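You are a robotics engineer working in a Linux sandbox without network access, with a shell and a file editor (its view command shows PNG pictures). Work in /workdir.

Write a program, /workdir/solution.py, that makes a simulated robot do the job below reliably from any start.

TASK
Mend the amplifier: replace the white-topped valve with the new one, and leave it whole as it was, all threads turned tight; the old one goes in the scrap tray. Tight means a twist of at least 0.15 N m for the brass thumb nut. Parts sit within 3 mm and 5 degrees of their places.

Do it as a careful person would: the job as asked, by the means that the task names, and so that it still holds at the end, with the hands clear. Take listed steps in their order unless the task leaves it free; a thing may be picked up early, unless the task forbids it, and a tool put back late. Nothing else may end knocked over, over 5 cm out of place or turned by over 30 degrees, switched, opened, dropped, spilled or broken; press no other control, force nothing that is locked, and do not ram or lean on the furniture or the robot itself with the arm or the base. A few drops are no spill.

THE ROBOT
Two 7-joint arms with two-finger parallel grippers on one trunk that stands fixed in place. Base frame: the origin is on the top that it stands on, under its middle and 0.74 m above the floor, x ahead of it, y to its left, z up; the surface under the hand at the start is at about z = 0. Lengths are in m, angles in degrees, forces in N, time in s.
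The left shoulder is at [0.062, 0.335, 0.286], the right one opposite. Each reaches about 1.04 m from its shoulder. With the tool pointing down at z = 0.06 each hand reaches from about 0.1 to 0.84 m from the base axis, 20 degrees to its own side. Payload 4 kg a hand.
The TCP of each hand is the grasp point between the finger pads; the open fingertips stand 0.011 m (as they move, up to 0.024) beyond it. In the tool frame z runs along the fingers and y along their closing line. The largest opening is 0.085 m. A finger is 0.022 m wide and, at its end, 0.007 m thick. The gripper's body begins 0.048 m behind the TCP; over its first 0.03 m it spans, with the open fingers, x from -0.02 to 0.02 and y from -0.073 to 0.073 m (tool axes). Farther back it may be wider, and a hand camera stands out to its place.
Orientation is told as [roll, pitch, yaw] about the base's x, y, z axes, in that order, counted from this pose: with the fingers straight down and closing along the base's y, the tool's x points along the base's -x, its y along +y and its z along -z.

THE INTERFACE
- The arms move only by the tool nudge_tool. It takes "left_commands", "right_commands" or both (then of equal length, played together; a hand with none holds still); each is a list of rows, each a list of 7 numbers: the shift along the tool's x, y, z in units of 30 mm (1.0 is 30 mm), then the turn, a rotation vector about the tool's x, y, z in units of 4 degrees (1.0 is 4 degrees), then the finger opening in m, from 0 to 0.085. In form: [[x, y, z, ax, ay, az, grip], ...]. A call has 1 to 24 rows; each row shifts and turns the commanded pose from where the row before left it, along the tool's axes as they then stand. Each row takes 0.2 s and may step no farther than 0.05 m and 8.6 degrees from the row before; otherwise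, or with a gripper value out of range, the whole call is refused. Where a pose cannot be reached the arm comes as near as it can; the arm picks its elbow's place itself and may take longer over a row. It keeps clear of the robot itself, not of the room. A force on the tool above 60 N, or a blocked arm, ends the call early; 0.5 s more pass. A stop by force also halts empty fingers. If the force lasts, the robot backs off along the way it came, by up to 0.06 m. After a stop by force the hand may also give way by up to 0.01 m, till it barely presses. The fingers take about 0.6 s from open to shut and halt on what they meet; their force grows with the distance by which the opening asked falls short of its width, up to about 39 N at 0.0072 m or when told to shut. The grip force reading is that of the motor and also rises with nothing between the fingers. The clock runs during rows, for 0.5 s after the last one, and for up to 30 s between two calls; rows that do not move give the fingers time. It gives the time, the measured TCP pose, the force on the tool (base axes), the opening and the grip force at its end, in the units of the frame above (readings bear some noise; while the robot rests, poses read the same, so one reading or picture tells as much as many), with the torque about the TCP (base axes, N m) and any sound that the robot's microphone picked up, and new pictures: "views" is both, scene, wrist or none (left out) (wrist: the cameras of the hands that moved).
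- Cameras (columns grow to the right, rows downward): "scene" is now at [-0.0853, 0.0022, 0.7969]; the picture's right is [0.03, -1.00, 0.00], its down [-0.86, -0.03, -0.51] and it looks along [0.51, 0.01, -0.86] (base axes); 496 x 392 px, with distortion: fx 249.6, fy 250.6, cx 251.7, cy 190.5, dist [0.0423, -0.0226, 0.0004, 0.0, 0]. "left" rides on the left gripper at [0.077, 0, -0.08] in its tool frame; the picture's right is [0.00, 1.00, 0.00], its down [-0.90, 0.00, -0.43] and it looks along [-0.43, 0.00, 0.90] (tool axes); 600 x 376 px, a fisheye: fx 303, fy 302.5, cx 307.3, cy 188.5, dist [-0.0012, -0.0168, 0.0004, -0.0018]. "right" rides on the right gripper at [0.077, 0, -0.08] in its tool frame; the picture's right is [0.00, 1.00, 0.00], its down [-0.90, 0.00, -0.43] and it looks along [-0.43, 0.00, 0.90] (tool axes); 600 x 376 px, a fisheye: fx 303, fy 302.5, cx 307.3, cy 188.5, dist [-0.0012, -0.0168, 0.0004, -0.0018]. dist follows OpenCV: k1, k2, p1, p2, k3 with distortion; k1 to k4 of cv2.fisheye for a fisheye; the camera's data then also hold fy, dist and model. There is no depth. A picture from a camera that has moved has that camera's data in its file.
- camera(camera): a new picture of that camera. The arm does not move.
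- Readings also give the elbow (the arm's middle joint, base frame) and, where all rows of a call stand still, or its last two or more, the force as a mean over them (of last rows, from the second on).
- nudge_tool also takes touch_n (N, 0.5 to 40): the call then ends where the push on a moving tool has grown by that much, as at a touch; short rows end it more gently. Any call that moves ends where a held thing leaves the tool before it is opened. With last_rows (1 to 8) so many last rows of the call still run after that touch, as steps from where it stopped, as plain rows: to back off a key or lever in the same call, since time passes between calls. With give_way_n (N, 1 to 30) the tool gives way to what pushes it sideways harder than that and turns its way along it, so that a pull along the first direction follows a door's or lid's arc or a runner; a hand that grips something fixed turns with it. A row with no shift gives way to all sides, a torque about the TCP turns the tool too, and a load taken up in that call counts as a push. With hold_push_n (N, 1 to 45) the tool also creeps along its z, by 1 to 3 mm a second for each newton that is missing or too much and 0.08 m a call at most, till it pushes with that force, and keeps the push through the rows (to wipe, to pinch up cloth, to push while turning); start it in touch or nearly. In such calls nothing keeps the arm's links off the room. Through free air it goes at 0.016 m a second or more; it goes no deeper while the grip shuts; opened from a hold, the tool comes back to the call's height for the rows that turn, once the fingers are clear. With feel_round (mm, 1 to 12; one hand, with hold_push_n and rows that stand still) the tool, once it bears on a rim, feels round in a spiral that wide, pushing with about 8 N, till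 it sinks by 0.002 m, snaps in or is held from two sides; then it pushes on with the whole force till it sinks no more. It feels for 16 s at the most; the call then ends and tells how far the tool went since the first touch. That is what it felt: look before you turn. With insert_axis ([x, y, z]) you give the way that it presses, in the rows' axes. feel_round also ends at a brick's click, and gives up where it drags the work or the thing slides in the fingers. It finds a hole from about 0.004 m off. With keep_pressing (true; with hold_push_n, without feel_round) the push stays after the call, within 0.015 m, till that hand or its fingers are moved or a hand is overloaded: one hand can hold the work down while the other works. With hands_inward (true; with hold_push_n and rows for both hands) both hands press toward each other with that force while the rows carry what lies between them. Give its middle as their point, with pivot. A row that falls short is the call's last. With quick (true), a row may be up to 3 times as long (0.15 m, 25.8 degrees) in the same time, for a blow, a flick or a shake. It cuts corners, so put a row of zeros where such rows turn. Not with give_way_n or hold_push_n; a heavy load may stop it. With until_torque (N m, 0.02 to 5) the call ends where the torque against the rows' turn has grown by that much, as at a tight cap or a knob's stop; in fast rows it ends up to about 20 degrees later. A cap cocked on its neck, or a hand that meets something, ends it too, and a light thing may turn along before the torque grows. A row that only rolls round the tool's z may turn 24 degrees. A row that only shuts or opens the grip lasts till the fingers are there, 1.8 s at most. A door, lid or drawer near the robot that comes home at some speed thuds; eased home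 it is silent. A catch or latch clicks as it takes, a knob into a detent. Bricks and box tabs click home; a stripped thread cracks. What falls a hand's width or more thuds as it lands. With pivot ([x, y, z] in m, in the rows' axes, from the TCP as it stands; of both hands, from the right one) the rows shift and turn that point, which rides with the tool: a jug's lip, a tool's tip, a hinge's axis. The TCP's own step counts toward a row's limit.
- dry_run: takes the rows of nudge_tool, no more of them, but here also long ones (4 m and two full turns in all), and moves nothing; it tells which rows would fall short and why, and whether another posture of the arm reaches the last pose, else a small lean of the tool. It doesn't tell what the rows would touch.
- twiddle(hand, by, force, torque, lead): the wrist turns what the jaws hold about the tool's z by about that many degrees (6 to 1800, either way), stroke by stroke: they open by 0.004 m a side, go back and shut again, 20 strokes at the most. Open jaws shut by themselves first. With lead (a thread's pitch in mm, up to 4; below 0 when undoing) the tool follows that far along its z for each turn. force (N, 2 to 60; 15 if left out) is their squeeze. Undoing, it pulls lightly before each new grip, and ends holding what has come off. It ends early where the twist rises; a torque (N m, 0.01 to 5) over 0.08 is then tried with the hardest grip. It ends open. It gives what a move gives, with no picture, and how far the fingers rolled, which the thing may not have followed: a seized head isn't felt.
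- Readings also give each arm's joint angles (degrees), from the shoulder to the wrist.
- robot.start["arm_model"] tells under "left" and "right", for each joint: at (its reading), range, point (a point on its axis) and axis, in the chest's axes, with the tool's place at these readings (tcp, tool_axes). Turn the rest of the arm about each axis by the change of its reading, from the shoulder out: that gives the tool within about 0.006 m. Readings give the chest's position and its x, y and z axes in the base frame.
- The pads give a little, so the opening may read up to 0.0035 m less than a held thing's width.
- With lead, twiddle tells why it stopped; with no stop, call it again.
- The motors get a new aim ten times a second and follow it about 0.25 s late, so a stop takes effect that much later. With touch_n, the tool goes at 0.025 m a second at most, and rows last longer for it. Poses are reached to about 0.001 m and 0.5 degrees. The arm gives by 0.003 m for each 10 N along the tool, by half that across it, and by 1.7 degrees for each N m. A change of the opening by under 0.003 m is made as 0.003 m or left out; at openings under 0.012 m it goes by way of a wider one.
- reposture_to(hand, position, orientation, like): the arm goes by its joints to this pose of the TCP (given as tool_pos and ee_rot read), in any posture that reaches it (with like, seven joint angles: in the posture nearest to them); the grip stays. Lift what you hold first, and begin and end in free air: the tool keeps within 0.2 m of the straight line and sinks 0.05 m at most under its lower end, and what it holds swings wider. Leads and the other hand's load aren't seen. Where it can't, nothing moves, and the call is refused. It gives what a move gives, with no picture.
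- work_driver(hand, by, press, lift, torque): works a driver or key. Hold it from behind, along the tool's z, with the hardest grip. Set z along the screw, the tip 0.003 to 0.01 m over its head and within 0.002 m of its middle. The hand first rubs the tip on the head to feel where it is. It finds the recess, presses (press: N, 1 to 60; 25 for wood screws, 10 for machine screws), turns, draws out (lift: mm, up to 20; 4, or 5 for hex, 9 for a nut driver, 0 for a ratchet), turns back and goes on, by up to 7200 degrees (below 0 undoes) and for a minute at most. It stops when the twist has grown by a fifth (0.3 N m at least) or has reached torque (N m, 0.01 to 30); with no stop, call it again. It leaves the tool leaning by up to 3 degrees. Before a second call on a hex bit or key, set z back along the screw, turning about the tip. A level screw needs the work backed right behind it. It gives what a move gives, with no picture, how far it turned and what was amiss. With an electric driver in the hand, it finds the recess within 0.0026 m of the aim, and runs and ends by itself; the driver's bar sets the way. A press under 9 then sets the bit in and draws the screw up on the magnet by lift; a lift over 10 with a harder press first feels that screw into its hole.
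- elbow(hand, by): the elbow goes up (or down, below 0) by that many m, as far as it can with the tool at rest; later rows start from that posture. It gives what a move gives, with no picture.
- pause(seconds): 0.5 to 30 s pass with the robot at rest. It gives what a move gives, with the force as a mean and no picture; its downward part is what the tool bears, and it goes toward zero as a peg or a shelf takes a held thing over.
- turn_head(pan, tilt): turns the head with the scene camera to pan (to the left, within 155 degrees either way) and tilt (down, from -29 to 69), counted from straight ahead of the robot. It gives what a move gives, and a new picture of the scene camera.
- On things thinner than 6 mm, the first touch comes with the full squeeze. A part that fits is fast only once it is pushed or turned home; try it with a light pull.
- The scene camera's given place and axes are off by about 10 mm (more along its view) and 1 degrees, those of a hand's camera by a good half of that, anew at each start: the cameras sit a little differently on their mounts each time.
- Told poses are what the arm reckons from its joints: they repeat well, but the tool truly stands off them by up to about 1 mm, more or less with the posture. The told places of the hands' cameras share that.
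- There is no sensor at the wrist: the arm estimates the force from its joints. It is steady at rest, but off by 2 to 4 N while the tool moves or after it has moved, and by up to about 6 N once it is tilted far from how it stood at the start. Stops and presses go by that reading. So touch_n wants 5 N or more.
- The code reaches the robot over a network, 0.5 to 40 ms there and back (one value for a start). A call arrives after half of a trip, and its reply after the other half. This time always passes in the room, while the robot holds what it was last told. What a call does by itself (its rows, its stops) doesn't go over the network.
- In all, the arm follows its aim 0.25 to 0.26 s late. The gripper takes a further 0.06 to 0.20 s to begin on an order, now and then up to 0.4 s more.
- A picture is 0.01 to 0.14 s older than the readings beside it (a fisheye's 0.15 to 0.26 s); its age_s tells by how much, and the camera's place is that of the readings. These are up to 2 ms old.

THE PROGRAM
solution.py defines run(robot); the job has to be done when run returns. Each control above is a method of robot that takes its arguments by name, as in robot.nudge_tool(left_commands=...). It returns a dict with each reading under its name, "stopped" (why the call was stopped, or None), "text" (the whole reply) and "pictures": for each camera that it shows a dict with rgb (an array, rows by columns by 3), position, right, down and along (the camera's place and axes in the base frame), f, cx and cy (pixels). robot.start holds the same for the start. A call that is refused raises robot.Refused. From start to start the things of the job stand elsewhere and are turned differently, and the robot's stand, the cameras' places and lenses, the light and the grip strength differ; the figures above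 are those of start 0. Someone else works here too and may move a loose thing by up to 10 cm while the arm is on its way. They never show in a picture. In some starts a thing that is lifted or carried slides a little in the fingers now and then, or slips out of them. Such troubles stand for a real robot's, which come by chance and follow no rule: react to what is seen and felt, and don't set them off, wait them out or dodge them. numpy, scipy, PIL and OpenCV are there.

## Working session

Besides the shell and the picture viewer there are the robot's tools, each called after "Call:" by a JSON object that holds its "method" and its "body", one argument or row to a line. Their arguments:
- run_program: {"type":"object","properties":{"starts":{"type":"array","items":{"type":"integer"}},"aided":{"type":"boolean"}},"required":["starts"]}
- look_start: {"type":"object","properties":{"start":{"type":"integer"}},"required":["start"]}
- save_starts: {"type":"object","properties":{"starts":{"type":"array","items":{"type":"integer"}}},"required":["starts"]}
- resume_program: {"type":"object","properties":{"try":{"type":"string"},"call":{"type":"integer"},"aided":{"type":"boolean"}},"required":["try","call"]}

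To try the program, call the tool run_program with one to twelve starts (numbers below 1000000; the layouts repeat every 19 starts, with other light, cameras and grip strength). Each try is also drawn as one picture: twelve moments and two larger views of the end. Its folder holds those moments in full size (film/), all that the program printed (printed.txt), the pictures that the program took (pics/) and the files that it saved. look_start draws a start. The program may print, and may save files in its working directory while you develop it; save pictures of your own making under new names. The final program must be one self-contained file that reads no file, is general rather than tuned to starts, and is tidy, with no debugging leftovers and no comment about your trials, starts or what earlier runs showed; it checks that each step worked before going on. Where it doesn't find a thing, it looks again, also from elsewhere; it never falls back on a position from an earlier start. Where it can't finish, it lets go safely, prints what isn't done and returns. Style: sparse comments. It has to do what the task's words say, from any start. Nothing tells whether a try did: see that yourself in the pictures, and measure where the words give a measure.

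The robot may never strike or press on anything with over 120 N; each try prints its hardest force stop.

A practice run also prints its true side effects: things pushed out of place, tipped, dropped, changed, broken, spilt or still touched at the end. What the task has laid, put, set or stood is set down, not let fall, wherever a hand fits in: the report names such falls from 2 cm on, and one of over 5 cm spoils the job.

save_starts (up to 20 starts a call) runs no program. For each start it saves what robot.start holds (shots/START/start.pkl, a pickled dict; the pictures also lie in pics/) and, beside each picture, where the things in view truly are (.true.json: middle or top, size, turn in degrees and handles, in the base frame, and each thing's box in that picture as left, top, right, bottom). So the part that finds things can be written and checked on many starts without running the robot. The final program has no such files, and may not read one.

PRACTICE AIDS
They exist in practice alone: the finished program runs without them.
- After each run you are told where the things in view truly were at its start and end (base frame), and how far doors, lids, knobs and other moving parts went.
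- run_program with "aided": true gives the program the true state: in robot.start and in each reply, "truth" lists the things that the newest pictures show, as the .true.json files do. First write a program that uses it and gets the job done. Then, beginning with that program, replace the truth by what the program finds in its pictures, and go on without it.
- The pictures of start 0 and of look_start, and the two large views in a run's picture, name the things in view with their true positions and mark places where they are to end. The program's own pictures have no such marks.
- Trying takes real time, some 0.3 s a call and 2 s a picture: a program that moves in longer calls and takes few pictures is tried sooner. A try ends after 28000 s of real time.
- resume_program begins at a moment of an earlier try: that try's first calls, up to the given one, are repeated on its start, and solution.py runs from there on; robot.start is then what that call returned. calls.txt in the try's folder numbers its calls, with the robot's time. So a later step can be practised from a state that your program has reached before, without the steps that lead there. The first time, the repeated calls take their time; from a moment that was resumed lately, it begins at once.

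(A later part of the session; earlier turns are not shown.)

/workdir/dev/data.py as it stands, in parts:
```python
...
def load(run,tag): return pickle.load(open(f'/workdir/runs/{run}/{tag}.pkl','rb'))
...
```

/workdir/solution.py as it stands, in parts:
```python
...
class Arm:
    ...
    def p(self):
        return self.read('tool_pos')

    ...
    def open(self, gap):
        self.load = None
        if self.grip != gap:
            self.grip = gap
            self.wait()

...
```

Call:
{"method": "run_program", "body": {
  "starts": [324,325,326,327,328,329,330,331,332,333,334,335]
}}

```text
start 324: the program ran to its end; ended at 907 s after 410 calls; force stops 0; side effects: none; picture: runs/114_start324/film.png
truly, at the start (base frame, m): black valve cage middle [0.321, 0.09, 0.105], turned -90.0 degrees; valve middle [0.321, 0.124, 0.097], turned -90.0 degrees; valve middle [0.269, -0.175, 0.025], turned 51.0 degrees; brass thumb nut middle [0.321, 0.09, 0.152], turned -90.0 degrees; white-topped valve middle [0.321, 0.056, 0.097], turned -90.0 degrees; scrap tray top [0.285, 0.295, 0.013], turned -90.0 degrees; valve amplifier middle [0.349, 0.09, 0.084], turned -90.0 degrees; blue parts board middle [0.345, 0.09, 0.013], turned -90.0 degrees; amplifier leaflet middle [0.607, 0.081, 0.133], turned -92.0 degrees; scrap tray middle [0.285, 0.295, 0.021], turned -90.0 degrees
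truly, at the end (base frame, m): black valve cage middle [0.322, 0.09, 0.105], turned -90.0 degrees; valve middle [0.321, 0.124, 0.097], turned -90.0 degrees; valve middle [0.321, 0.056, 0.097], turned -88.0 degrees; brass thumb nut middle [0.321, 0.09, 0.151], turned 87.0 degrees; white-topped valve middle [0.286, 0.294, 0.028], turned 16.0 degrees; scrap tray top [0.285, 0.295, 0.013], turned -90.0 degrees; valve amplifier middle [0.349, 0.09, 0.084], turned -90.0 degrees; blue parts board middle [0.345, 0.09, 0.013], turned -90.0 degrees; amplifier leaflet middle [0.607, 0.081, 0.133], turned -92.0 degrees; scrap tray middle [0.285, 0.295, 0.021], turned -90.0 degrees
Done.

start 325: the program ran to its end; ended at 970 s after 441 calls; force stops 0; side effects: none; picture: runs/114_start325/film.png
truly, at the start (base frame, m): black valve cage middle [0.271, 0.04, 0.105], turned -90.0 degrees; valve middle [0.271, 0.074, 0.097], turned -90.0 degrees; valve middle [0.218, -0.234, 0.024], turned -22.0 degrees; brass thumb nut middle [0.271, 0.04, 0.152], turned -90.0 degrees; white-topped valve middle [0.271, 0.006, 0.097], turned -90.0 degrees; scrap tray top [0.235, 0.245, 0.013], turned -90.0 degrees; valve amplifier middle [0.299, 0.04, 0.084], turned -90.0 degrees; amplifier leaflet middle [0.553, 0.055, 0.133], turned -94.0 degrees; blue parts board middle [0.295, 0.04, 0.013], turned -90.0 degrees; scrap tray middle [0.235, 0.245, 0.021], turned -90.0 degrees
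truly, at the end (base frame, m): black valve cage middle [0.272, 0.041, 0.105], turned -90.0 degrees; valve middle [0.271, 0.075, 0.097], turned -90.0 degrees; valve middle [0.271, 0.007, 0.097], turned -90.0 degrees; brass thumb nut middle [0.271, 0.041, 0.151], turned 102.0 degrees; white-topped valve middle [0.234, 0.243, 0.028], turned 16.0 degrees; scrap tray top [0.235, 0.245, 0.013], turned -90.0 degrees; valve amplifier middle [0.299, 0.04, 0.084], turned -90.0 degrees; blue parts board middle [0.295, 0.04, 0.013], turned -90.0 degrees; amplifier leaflet middle [0.553, 0.055, 0.133], turned -94.0 degrees; scrap tray middle [0.235, 0.245, 0.021], turned -90.0 degrees
Done.

start 326: the program ran to its end; ended at 962 s after 446 calls; force stops 0; side effects: none; picture: runs/114_start326/film.png
truly, at the start (base frame, m): black valve cage middle [0.221, -0.01, 0.105], turned -90.0 degrees; valve middle [0.221, 0.024, 0.097], turned -90.0 degrees; valve middle [0.182, -0.313, 0.019], turned -12.0 degrees; brass thumb nut middle [0.221, -0.01, 0.152], turned -90.0 degrees; white-topped valve middle [0.221, -0.044, 0.097], turned -90.0 degrees; scrap tray top [0.185, 0.195, 0.013], turned -90.0 degrees; amplifier leaflet middle [0.498, -0.012, 0.133], turned -91.0 degrees; valve amplifier middle [0.249, -0.01, 0.084], turned -90.0 degrees; scrap tray middle [0.185, 0.195, 0.021], turned -90.0 degrees; blue parts board middle [0.245, -0.01, 0.013], turned -90.0 degrees
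truly, at the end (base frame, m): black valve cage middle [0.221, -0.011, 0.105], turned -90.0 degrees; valve middle [0.221, 0.024, 0.097], turned -90.0 degrees; valve middle [0.221, -0.044, 0.097], turned -89.0 degrees; brass thumb nut middle [0.221, -0.01, 0.151], turned 90.0 degrees; white-topped valve middle [0.186, 0.196, 0.028], turned 16.0 degrees; scrap tray top [0.185, 0.195, 0.013], turned -90.0 degrees; valve amplifier middle [0.249, -0.01, 0.084], turned -90.0 degrees; blue parts board middle [0.245, -0.01, 0.013], turned -90.0 degrees; amplifier leaflet middle [0.498, -0.012, 0.133], turned -91.0 degrees; scrap tray middle [0.185, 0.195, 0.021], turned -90.0 degrees
refit_cage: the fingers met something beside the cage
Done.

start 327: the program ran to its end; ended at 907 s after 416 calls; force stops 0; side effects: none; picture: runs/114_start327/film.png
truly, at the start (base frame, m): black valve cage middle [0.321, -0.01, 0.105], turned -90.0 degrees; valve middle [0.321, 0.024, 0.097], turned -90.0 degrees; valve middle [0.152, -0.24, 0.015], turned 26.0 degrees; brass thumb nut middle [0.321, -0.01, 0.152], turned -90.0 degrees; white-topped valve middle [0.321, -0.044, 0.097], turned -90.0 degrees; scrap tray top [0.285, 0.195, 0.013], turned -90.0 degrees; valve amplifier middle [0.349, -0.01, 0.084], turned -90.0 degrees; scrap tray middle [0.285, 0.195, 0.021], turned -90.0 degrees; blue parts board middle [0.345, -0.01, 0.013], turned -90.0 degrees; amplifier leaflet middle [0.611, -0.092, 0.133], turned -90.0 degrees
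truly, at the end (base frame, m): black valve cage middle [0.321, -0.01, 0.105], turned -90.0 degrees; valve middle [0.321, 0.025, 0.097], turned -90.0 degrees; valve middle [0.321, -0.043, 0.097], turned -89.0 degrees; brass thumb nut middle [0.321, -0.009, 0.151], turned 95.0 degrees; white-topped valve middle [0.284, 0.191, 0.028], turned 16.0 degrees; scrap tray top [0.285, 0.195, 0.013], turned -90.0 degrees; valve amplifier middle [0.349, -0.009, 0.084], turned -90.0 degrees; blue parts board middle [0.345, -0.01, 0.013], turned -90.0 degrees; scrap tray middle [0.285, 0.195, 0.021], turned -90.0 degrees; amplifier leaflet middle [0.611, -0.092, 0.133], turned -90.0 degrees
Done.

start 328: the program ran to its end; ended at 983 s after 447 calls; force stops 0; side effects: none; picture: runs/114_start328/film.png
truly, at the start (base frame, m): black valve cage middle [0.321, -0.01, 0.105], turned -90.0 degrees; valve middle [0.321, 0.024, 0.097], turned -90.0 degrees; valve middle [0.185, -0.227, 0.015], turned -24.0 degrees; brass thumb nut middle [0.321, -0.01, 0.152], turned -90.0 degrees; white-topped valve middle [0.321, -0.044, 0.097], turned -90.0 degrees; scrap tray top [0.285, 0.195, 0.013], turned -90.0 degrees; valve amplifier middle [0.349, -0.01, 0.084], turned -90.0 degrees; amplifier leaflet middle [0.603, -0.002, 0.133], turned -89.0 degrees; scrap tray middle [0.285, 0.195, 0.021], turned -90.0 degrees; blue parts board middle [0.345, -0.01, 0.013], turned -90.0 degrees
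truly, at the end (base frame, m): black valve cage middle [0.322, -0.009, 0.105], turned -90.0 degrees; valve middle [0.321, 0.024, 0.097], turned -90.0 degrees; valve middle [0.321, -0.044, 0.097], turned -90.0 degrees; brass thumb nut middle [0.321, -0.01, 0.151], turned 104.0 degrees; white-topped valve middle [0.287, 0.192, 0.028], turned 16.0 degrees; scrap tray top [0.285, 0.195, 0.013], turned -90.0 degrees; valve amplifier middle [0.349, -0.01, 0.084], turned -90.0 degrees; blue parts board middle [0.345, -0.01, 0.013], turned -90.0 degrees; amplifier leaflet middle [0.603, -0.002, 0.133], turned -89.0 degrees; scrap tray middle [0.285, 0.195, 0.021], turned -90.0 degrees
refit_cage: the fingers met something beside the cage
Done.

start 329: the program ran to its end; ended at 922 s after 427 calls; force stops 0; side effects: none; picture: runs/114_start329/film.png
truly, at the start (base frame, m): black valve cage middle [0.221, -0.01, 0.105], turned -90.0 degrees; valve middle [0.221, 0.024, 0.097], turned -90.0 degrees; valve middle [0.278, -0.212, 0.025], turned -137.0 degrees; brass thumb nut middle [0.221, -0.01, 0.152], turned -90.0 degrees; white-topped valve middle [0.221, -0.044, 0.097], turned -90.0 degrees; scrap tray top [0.185, 0.195, 0.013], turned -90.0 degrees; amplifier leaflet middle [0.501, -0.008, 0.133], turned -91.0 degrees; valve amplifier middle [0.249, -0.01, 0.084], turned -90.0 degrees
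truly, at the end (base frame, m): black valve cage middle [0.222, -0.009, 0.105], turned -90.0 degrees; valve middle [0.221, 0.024, 0.097], turned -90.0 degrees; valve middle [0.221, -0.044, 0.097], turned -90.0 degrees; brass thumb nut middle [0.221, -0.01, 0.151], turned 88.0 degrees; white-topped valve middle [0.187, 0.193, 0.028], turned 16.0 degrees; scrap tray top [0.185, 0.195, 0.013], turned -90.0 degrees; valve amplifier middle [0.249, -0.01, 0.084], turned -90.0 degrees; blue parts board middle [0.245, -0.01, 0.013], turned -90.0 degrees; amplifier leaflet middle [0.501, -0.008, 0.133], turned -91.0 degrees; scrap tray middle [0.185, 0.195, 0.021], turned -90.0 degrees
refit_cage: the fingers met something beside the cage
Done.

start 330: the program ran to its end; ended at 973 s after 453 calls; force stops 0; side effects: none; picture: runs/114_start330/film.png
truly, at the start (base frame, m): black valve cage middle [0.271, 0.04, 0.105], turned -90.0 degrees; valve middle [0.271, 0.074, 0.097], turned -90.0 degrees; valve middle [0.177, -0.204, 0.025], turned -57.0 degrees; brass thumb nut middle [0.271, 0.04, 0.152], turned -90.0 degrees; white-topped valve middle [0.271, 0.006, 0.097], turned -90.0 degrees; scrap tray top [0.235, 0.245, 0.013], turned -90.0 degrees; valve amplifier middle [0.299, 0.04, 0.084], turned -90.0 degrees; amplifier leaflet middle [0.563, 0.015, 0.133], turned -91.0 degrees; blue parts board middle [0.295, 0.04, 0.013], turned -90.0 degrees; scrap tray middle [0.235, 0.245, 0.021], turned -90.0 degrees
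truly, at the end (base frame, m): black valve cage middle [0.271, 0.04, 0.105], turned -90.0 degrees; valve middle [0.271, 0.075, 0.097], turned -90.0 degrees; valve middle [0.271, 0.007, 0.097], turned -89.0 degrees; brass thumb nut middle [0.271, 0.041, 0.151], turned 98.0 degrees; white-topped valve middle [0.235, 0.245, 0.028], turned 16.0 degrees; scrap tray top [0.235, 0.246, 0.013], turned -90.0 degrees; valve amplifier middle [0.299, 0.041, 0.084], turned -90.0 degrees; blue parts board middle [0.295, 0.041, 0.013], turned -90.0 degrees; scrap tray middle [0.235, 0.246, 0.021], turned -90.0 degrees; amplifier leaflet middle [0.563, 0.015, 0.133], turned -91.0 degrees
Done.

start 331: the program ran to its end; ended at 903 s after 410 calls; force stops 0; side effects: none; picture: runs/114_start331/film.png
truly, at the start (base frame, m): black valve cage middle [0.271, 0.04, 0.105], turned -90.0 degrees; valve middle [0.271, 0.074, 0.097], turned -90.0 degrees; valve middle [0.155, -0.219, 0.021], turned 139.0 degrees; brass thumb nut middle [0.271, 0.04, 0.152], turned -90.0 degrees; white-topped valve middle [0.271, 0.006, 0.097], turned -90.0 degrees; scrap tray top [0.235, 0.245, 0.013], turned -90.0 degrees; amplifier leaflet middle [0.552, 0.061, 0.133], turned -92.0 degrees; valve amplifier middle [0.299, 0.04, 0.084], turned -90.0 degrees; scrap tray middle [0.235, 0.245, 0.021], turned -90.0 degrees; blue parts board middle [0.295, 0.04, 0.013], turned -90.0 degrees
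truly, at the end (base frame, m): black valve cage middle [0.272, 0.039, 0.105], turned -90.0 degrees; valve middle [0.272, 0.074, 0.097], turned -90.0 degrees; valve middle [0.272, 0.006, 0.097], turned -90.0 degrees; brass thumb nut middle [0.272, 0.04, 0.151], turned 105.0 degrees; white-topped valve middle [0.234, 0.243, 0.028], turned 16.0 degrees; scrap tray top [0.235, 0.245, 0.013], turned -90.0 degrees; valve amplifier middle [0.3, 0.04, 0.084], turned -90.0 degrees; blue parts board middle [0.295, 0.04, 0.013], turned -90.0 degrees; amplifier leaflet middle [0.552, 0.061, 0.133], turned -92.0 degrees; scrap tray middle [0.235, 0.245, 0.021], turned -90.0 degrees
remove_cage: the cage slipped out of the left hand
Done.

start 332: the program ran to its end; ended at 969 s after 460 calls; force stops 0; side effects: none; picture: runs/114_start332/film.png
truly, at the start (base frame, m): black valve cage middle [0.221, -0.01, 0.105], turned -90.0 degrees; valve middle [0.221, 0.024, 0.097], turned -90.0 degrees; valve middle [0.26, -0.344, 0.015], turned 156.0 degrees; brass thumb nut middle [0.221, -0.01, 0.152], turned -90.0 degrees; white-topped valve middle [0.221, -0.044, 0.097], turned -90.0 degrees; scrap tray top [0.185, 0.195, 0.013], turned -90.0 degrees; valve amplifier middle [0.249, -0.01, 0.084], turned -90.0 degrees; amplifier leaflet middle [0.509, -0.086, 0.133], turned -90.0 degrees; blue parts board middle [0.245, -0.01, 0.013], turned -90.0 degrees; scrap tray middle [0.185, 0.195, 0.021], turned -90.0 degrees
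truly, at the end (base frame, m): black valve cage middle [0.221, -0.01, 0.105], turned -90.0 degrees; valve middle [0.221, 0.024, 0.097], turned -90.0 degrees; valve middle [0.221, -0.044, 0.097], turned -89.0 degrees; brass thumb nut middle [0.221, -0.01, 0.151], turned 87.0 degrees; white-topped valve middle [0.184, 0.193, 0.028], turned 4.0 degrees; scrap tray top [0.185, 0.195, 0.013], turned -90.0 degrees; valve amplifier middle [0.249, -0.01, 0.084], turned -90.0 degrees; blue parts board middle [0.245, -0.01, 0.013], turned -90.0 degrees; scrap tray middle [0.185, 0.195, 0.021], turned -90.0 degrees; amplifier leaflet middle [0.509, -0.086, 0.133], turned -90.0 degrees
fit_new_valve: the new valve slipped out of the left hand
Done.

start 333: the program ran to its end; ended at 912 s after 409 calls; force stops 0; side effects: none; picture: runs/114_start333/film.png
truly, at the start (base frame, m): black valve cage middle [0.271, 0.04, 0.105], turned -90.0 degrees; valve middle [0.271, 0.074, 0.097], turned -90.0 degrees; valve middle [0.173, -0.228, 0.024], turned 177.0 degrees; brass thumb nut middle [0.271, 0.04, 0.152], turned -90.0 degrees; white-topped valve middle [0.271, 0.006, 0.097], turned -90.0 degrees; scrap tray top [0.235, 0.245, 0.013], turned -90.0 degrees; amplifier leaflet middle [0.549, 0.0, 0.133], turned -87.0 degrees; valve amplifier middle [0.299, 0.04, 0.084], turned -90.0 degrees; blue parts board middle [0.295, 0.04, 0.013], turned -90.0 degrees; scrap tray middle [0.235, 0.245, 0.021], turned -90.0 degrees
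truly, at the end (base frame, m): black valve cage middle [0.272, 0.041, 0.105], turned -90.0 degrees; valve middle [0.272, 0.074, 0.097], turned -90.0 degrees; valve middle [0.272, 0.006, 0.097], turned -91.0 degrees; brass thumb nut middle [0.272, 0.04, 0.151], turned 89.0 degrees; white-topped valve middle [0.236, 0.243, 0.028], turned 15.0 degrees; scrap tray top [0.236, 0.245, 0.013], turned -90.0 degrees; valve amplifier middle [0.3, 0.04, 0.084], turned -90.0 degrees; blue parts board middle [0.296, 0.04, 0.013], turned -90.0 degrees; amplifier leaflet middle [0.549, 0.0, 0.133], turned -87.0 degrees; scrap tray middle [0.236, 0.245, 0.021], turned -90.0 degrees
Done.

start 334: the program ran to its end; ended at 951 s after 446 calls; force stops 0; side effects: none; picture: runs/114_start334/film.png
truly, at the start (base frame, m): black valve cage middle [0.271, -0.06, 0.105], turned -90.0 degrees; valve middle [0.271, -0.026, 0.097], turned -90.0 degrees; valve middle [0.276, -0.253, 0.025], turned 117.0 degrees; brass thumb nut middle [0.271, -0.06, 0.152], turned -90.0 degrees; white-topped valve middle [0.271, -0.094, 0.097], turned -90.0 degrees; scrap tray top [0.235, 0.145, 0.013], turned -90.0 degrees; amplifier leaflet middle [0.555, -0.045, 0.133], turned -87.0 degrees; valve amplifier middle [0.299, -0.06, 0.084], turned -90.0 degrees; blue parts board middle [0.295, -0.06, 0.013], turned -90.0 degrees
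truly, at the end (base frame, m): black valve cage middle [0.271, -0.059, 0.105], turned -90.0 degrees; valve middle [0.271, -0.026, 0.097], turned -90.0 degrees; valve middle [0.271, -0.094, 0.097], turned -91.0 degrees; brass thumb nut middle [0.271, -0.06, 0.151], turned 96.0 degrees; white-topped valve middle [0.234, 0.146, 0.028], turned 16.0 degrees; scrap tray top [0.235, 0.145, 0.013], turned -90.0 degrees; valve amplifier middle [0.299, -0.06, 0.084], turned -90.0 degrees; blue parts board middle [0.295, -0.06, 0.013], turned -90.0 degrees; scrap tray middle [0.235, 0.145, 0.021], turned -90.0 degrees; amplifier leaflet middle [0.555, -0.045, 0.133], turned -87.0 degrees
remove_cage: the cage slipped out of the left hand
Done.

start 335: the program ran to its end; ended at 891 s after 403 calls; force stops 0; side effects: none; picture: runs/114_start335/film.png
truly, at the start (base frame, m): black valve cage middle [0.221, -0.01, 0.105], turned -90.0 degrees; valve middle [0.221, 0.024, 0.097], turned -90.0 degrees; valve middle [0.232, -0.226, 0.025], turned -133.0 degrees; brass thumb nut middle [0.221, -0.01, 0.152], turned -90.0 degrees; white-topped valve middle [0.221, -0.044, 0.097], turned -90.0 degrees; scrap tray top [0.185, 0.195, 0.013], turned -90.0 degrees; amplifier leaflet middle [0.507, 0.023, 0.133], turned -90.0 degrees; valve amplifier middle [0.249, -0.01, 0.084], turned -90.0 degrees; scrap tray middle [0.185, 0.195, 0.021], turned -90.0 degrees; blue parts board middle [0.245, -0.01, 0.013], turned -90.0 degrees
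truly, at the end (base frame, m): black valve cage middle [0.221, -0.011, 0.105], turned -90.0 degrees; valve middle [0.221, 0.024, 0.097], turned -90.0 degrees; valve middle [0.221, -0.044, 0.097], turned -88.0 degrees; brass thumb nut middle [0.221, -0.01, 0.151], turned 90.0 degrees; white-topped valve middle [0.186, 0.195, 0.028], turned 16.0 degrees; scrap tray top [0.185, 0.195, 0.013], turned -90.0 degrees; valve amplifier middle [0.249, -0.01, 0.084], turned -90.0 degrees; blue parts board middle [0.245, -0.01, 0.013], turned -90.0 degrees; scrap tray middle [0.185, 0.195, 0.021], turned -90.0 degrees; amplifier leaflet middle [0.507, 0.023, 0.133], turned -90.0 degrees
Done.
```

View /workdir/runs/114_start332/film.png

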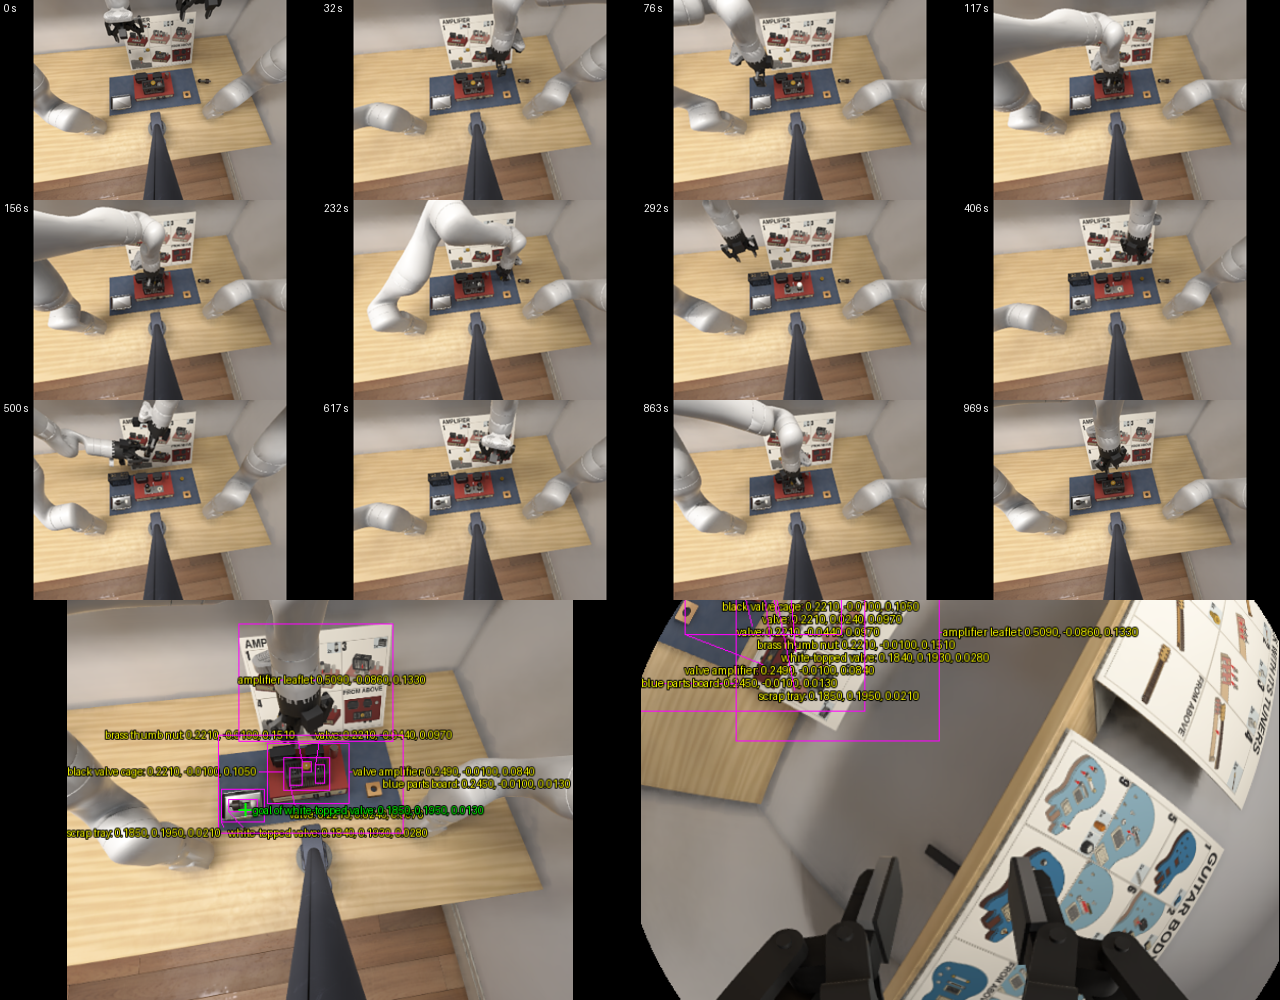

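```bash
cd /workdir && cat > /tmp/a6.py <<'E'
import json,glob,cv2,numpy as np
rows=[]
for s in (326,328,329):
    L=[]
    for f in sorted(glob.glob(f'/workdir/runs/114_start{s}/pics/*_left.json')):
        d=json.load(open(f)); L.append((f,np.array(d['position']),np.array(d['along'])))
    high=[i for i,(f,p,a) in enumerate(L) if abs(p[2]-0.35)<0.006 and p[1]>0.05 and a[2]<-0.85]
    groups=[high[i:i+4] for i in range(0,len(high),4)]
    print(s,[[L[i][0][-13:-10] for i in g] for g in groups])
    a,b=groups[-2],groups[-1]
    i,j=min(((i,j) for i in a for j in b),key=lambda ij:np.linalg.norm(L[ij[0]][1]-L[ij[1]][1])-0.01*L[ij[0]][2][0])
    rows.append(np.hstack([cv2.resize(cv2.imread(L[k][0][:-4]+'png'),None,fx=0.8,fy=0.8) for k in (i,j)]))
cv2.imwrite('/workdir/v/a.png',np.vstack(rows))
E
python /tmp/a6.py; md5sum solution.py runs/114_start335/solution.py
```

```text
326 [['169', '173', '176', '179'], ['354', '357', '360', '363'], ['381', '384', '387', '390']]
328 [['168', '171', '174', '177'], ['348', '351', '354', '357'], ['374', '377', '380', '383'], ['386', '390', '393', '396']]
329 [['167', '170', '173', '176'], ['336', '339', '342', '346'], ['364', '368', '371', '374']]
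ba265924d0a2e358fea97ca2dd0a21e8  solution.py
ba265924d0a2e358fea97ca2dd0a21e8  runs/114_start335/solution.py
```

View /workdir/v/a.png

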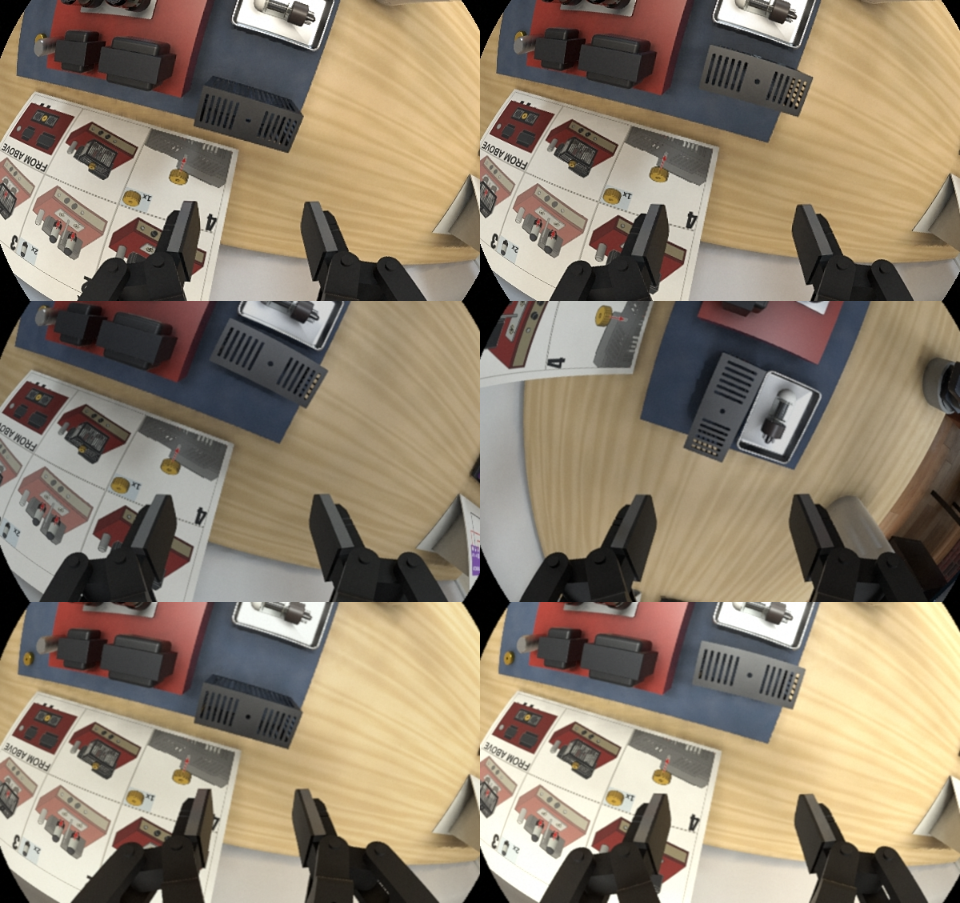

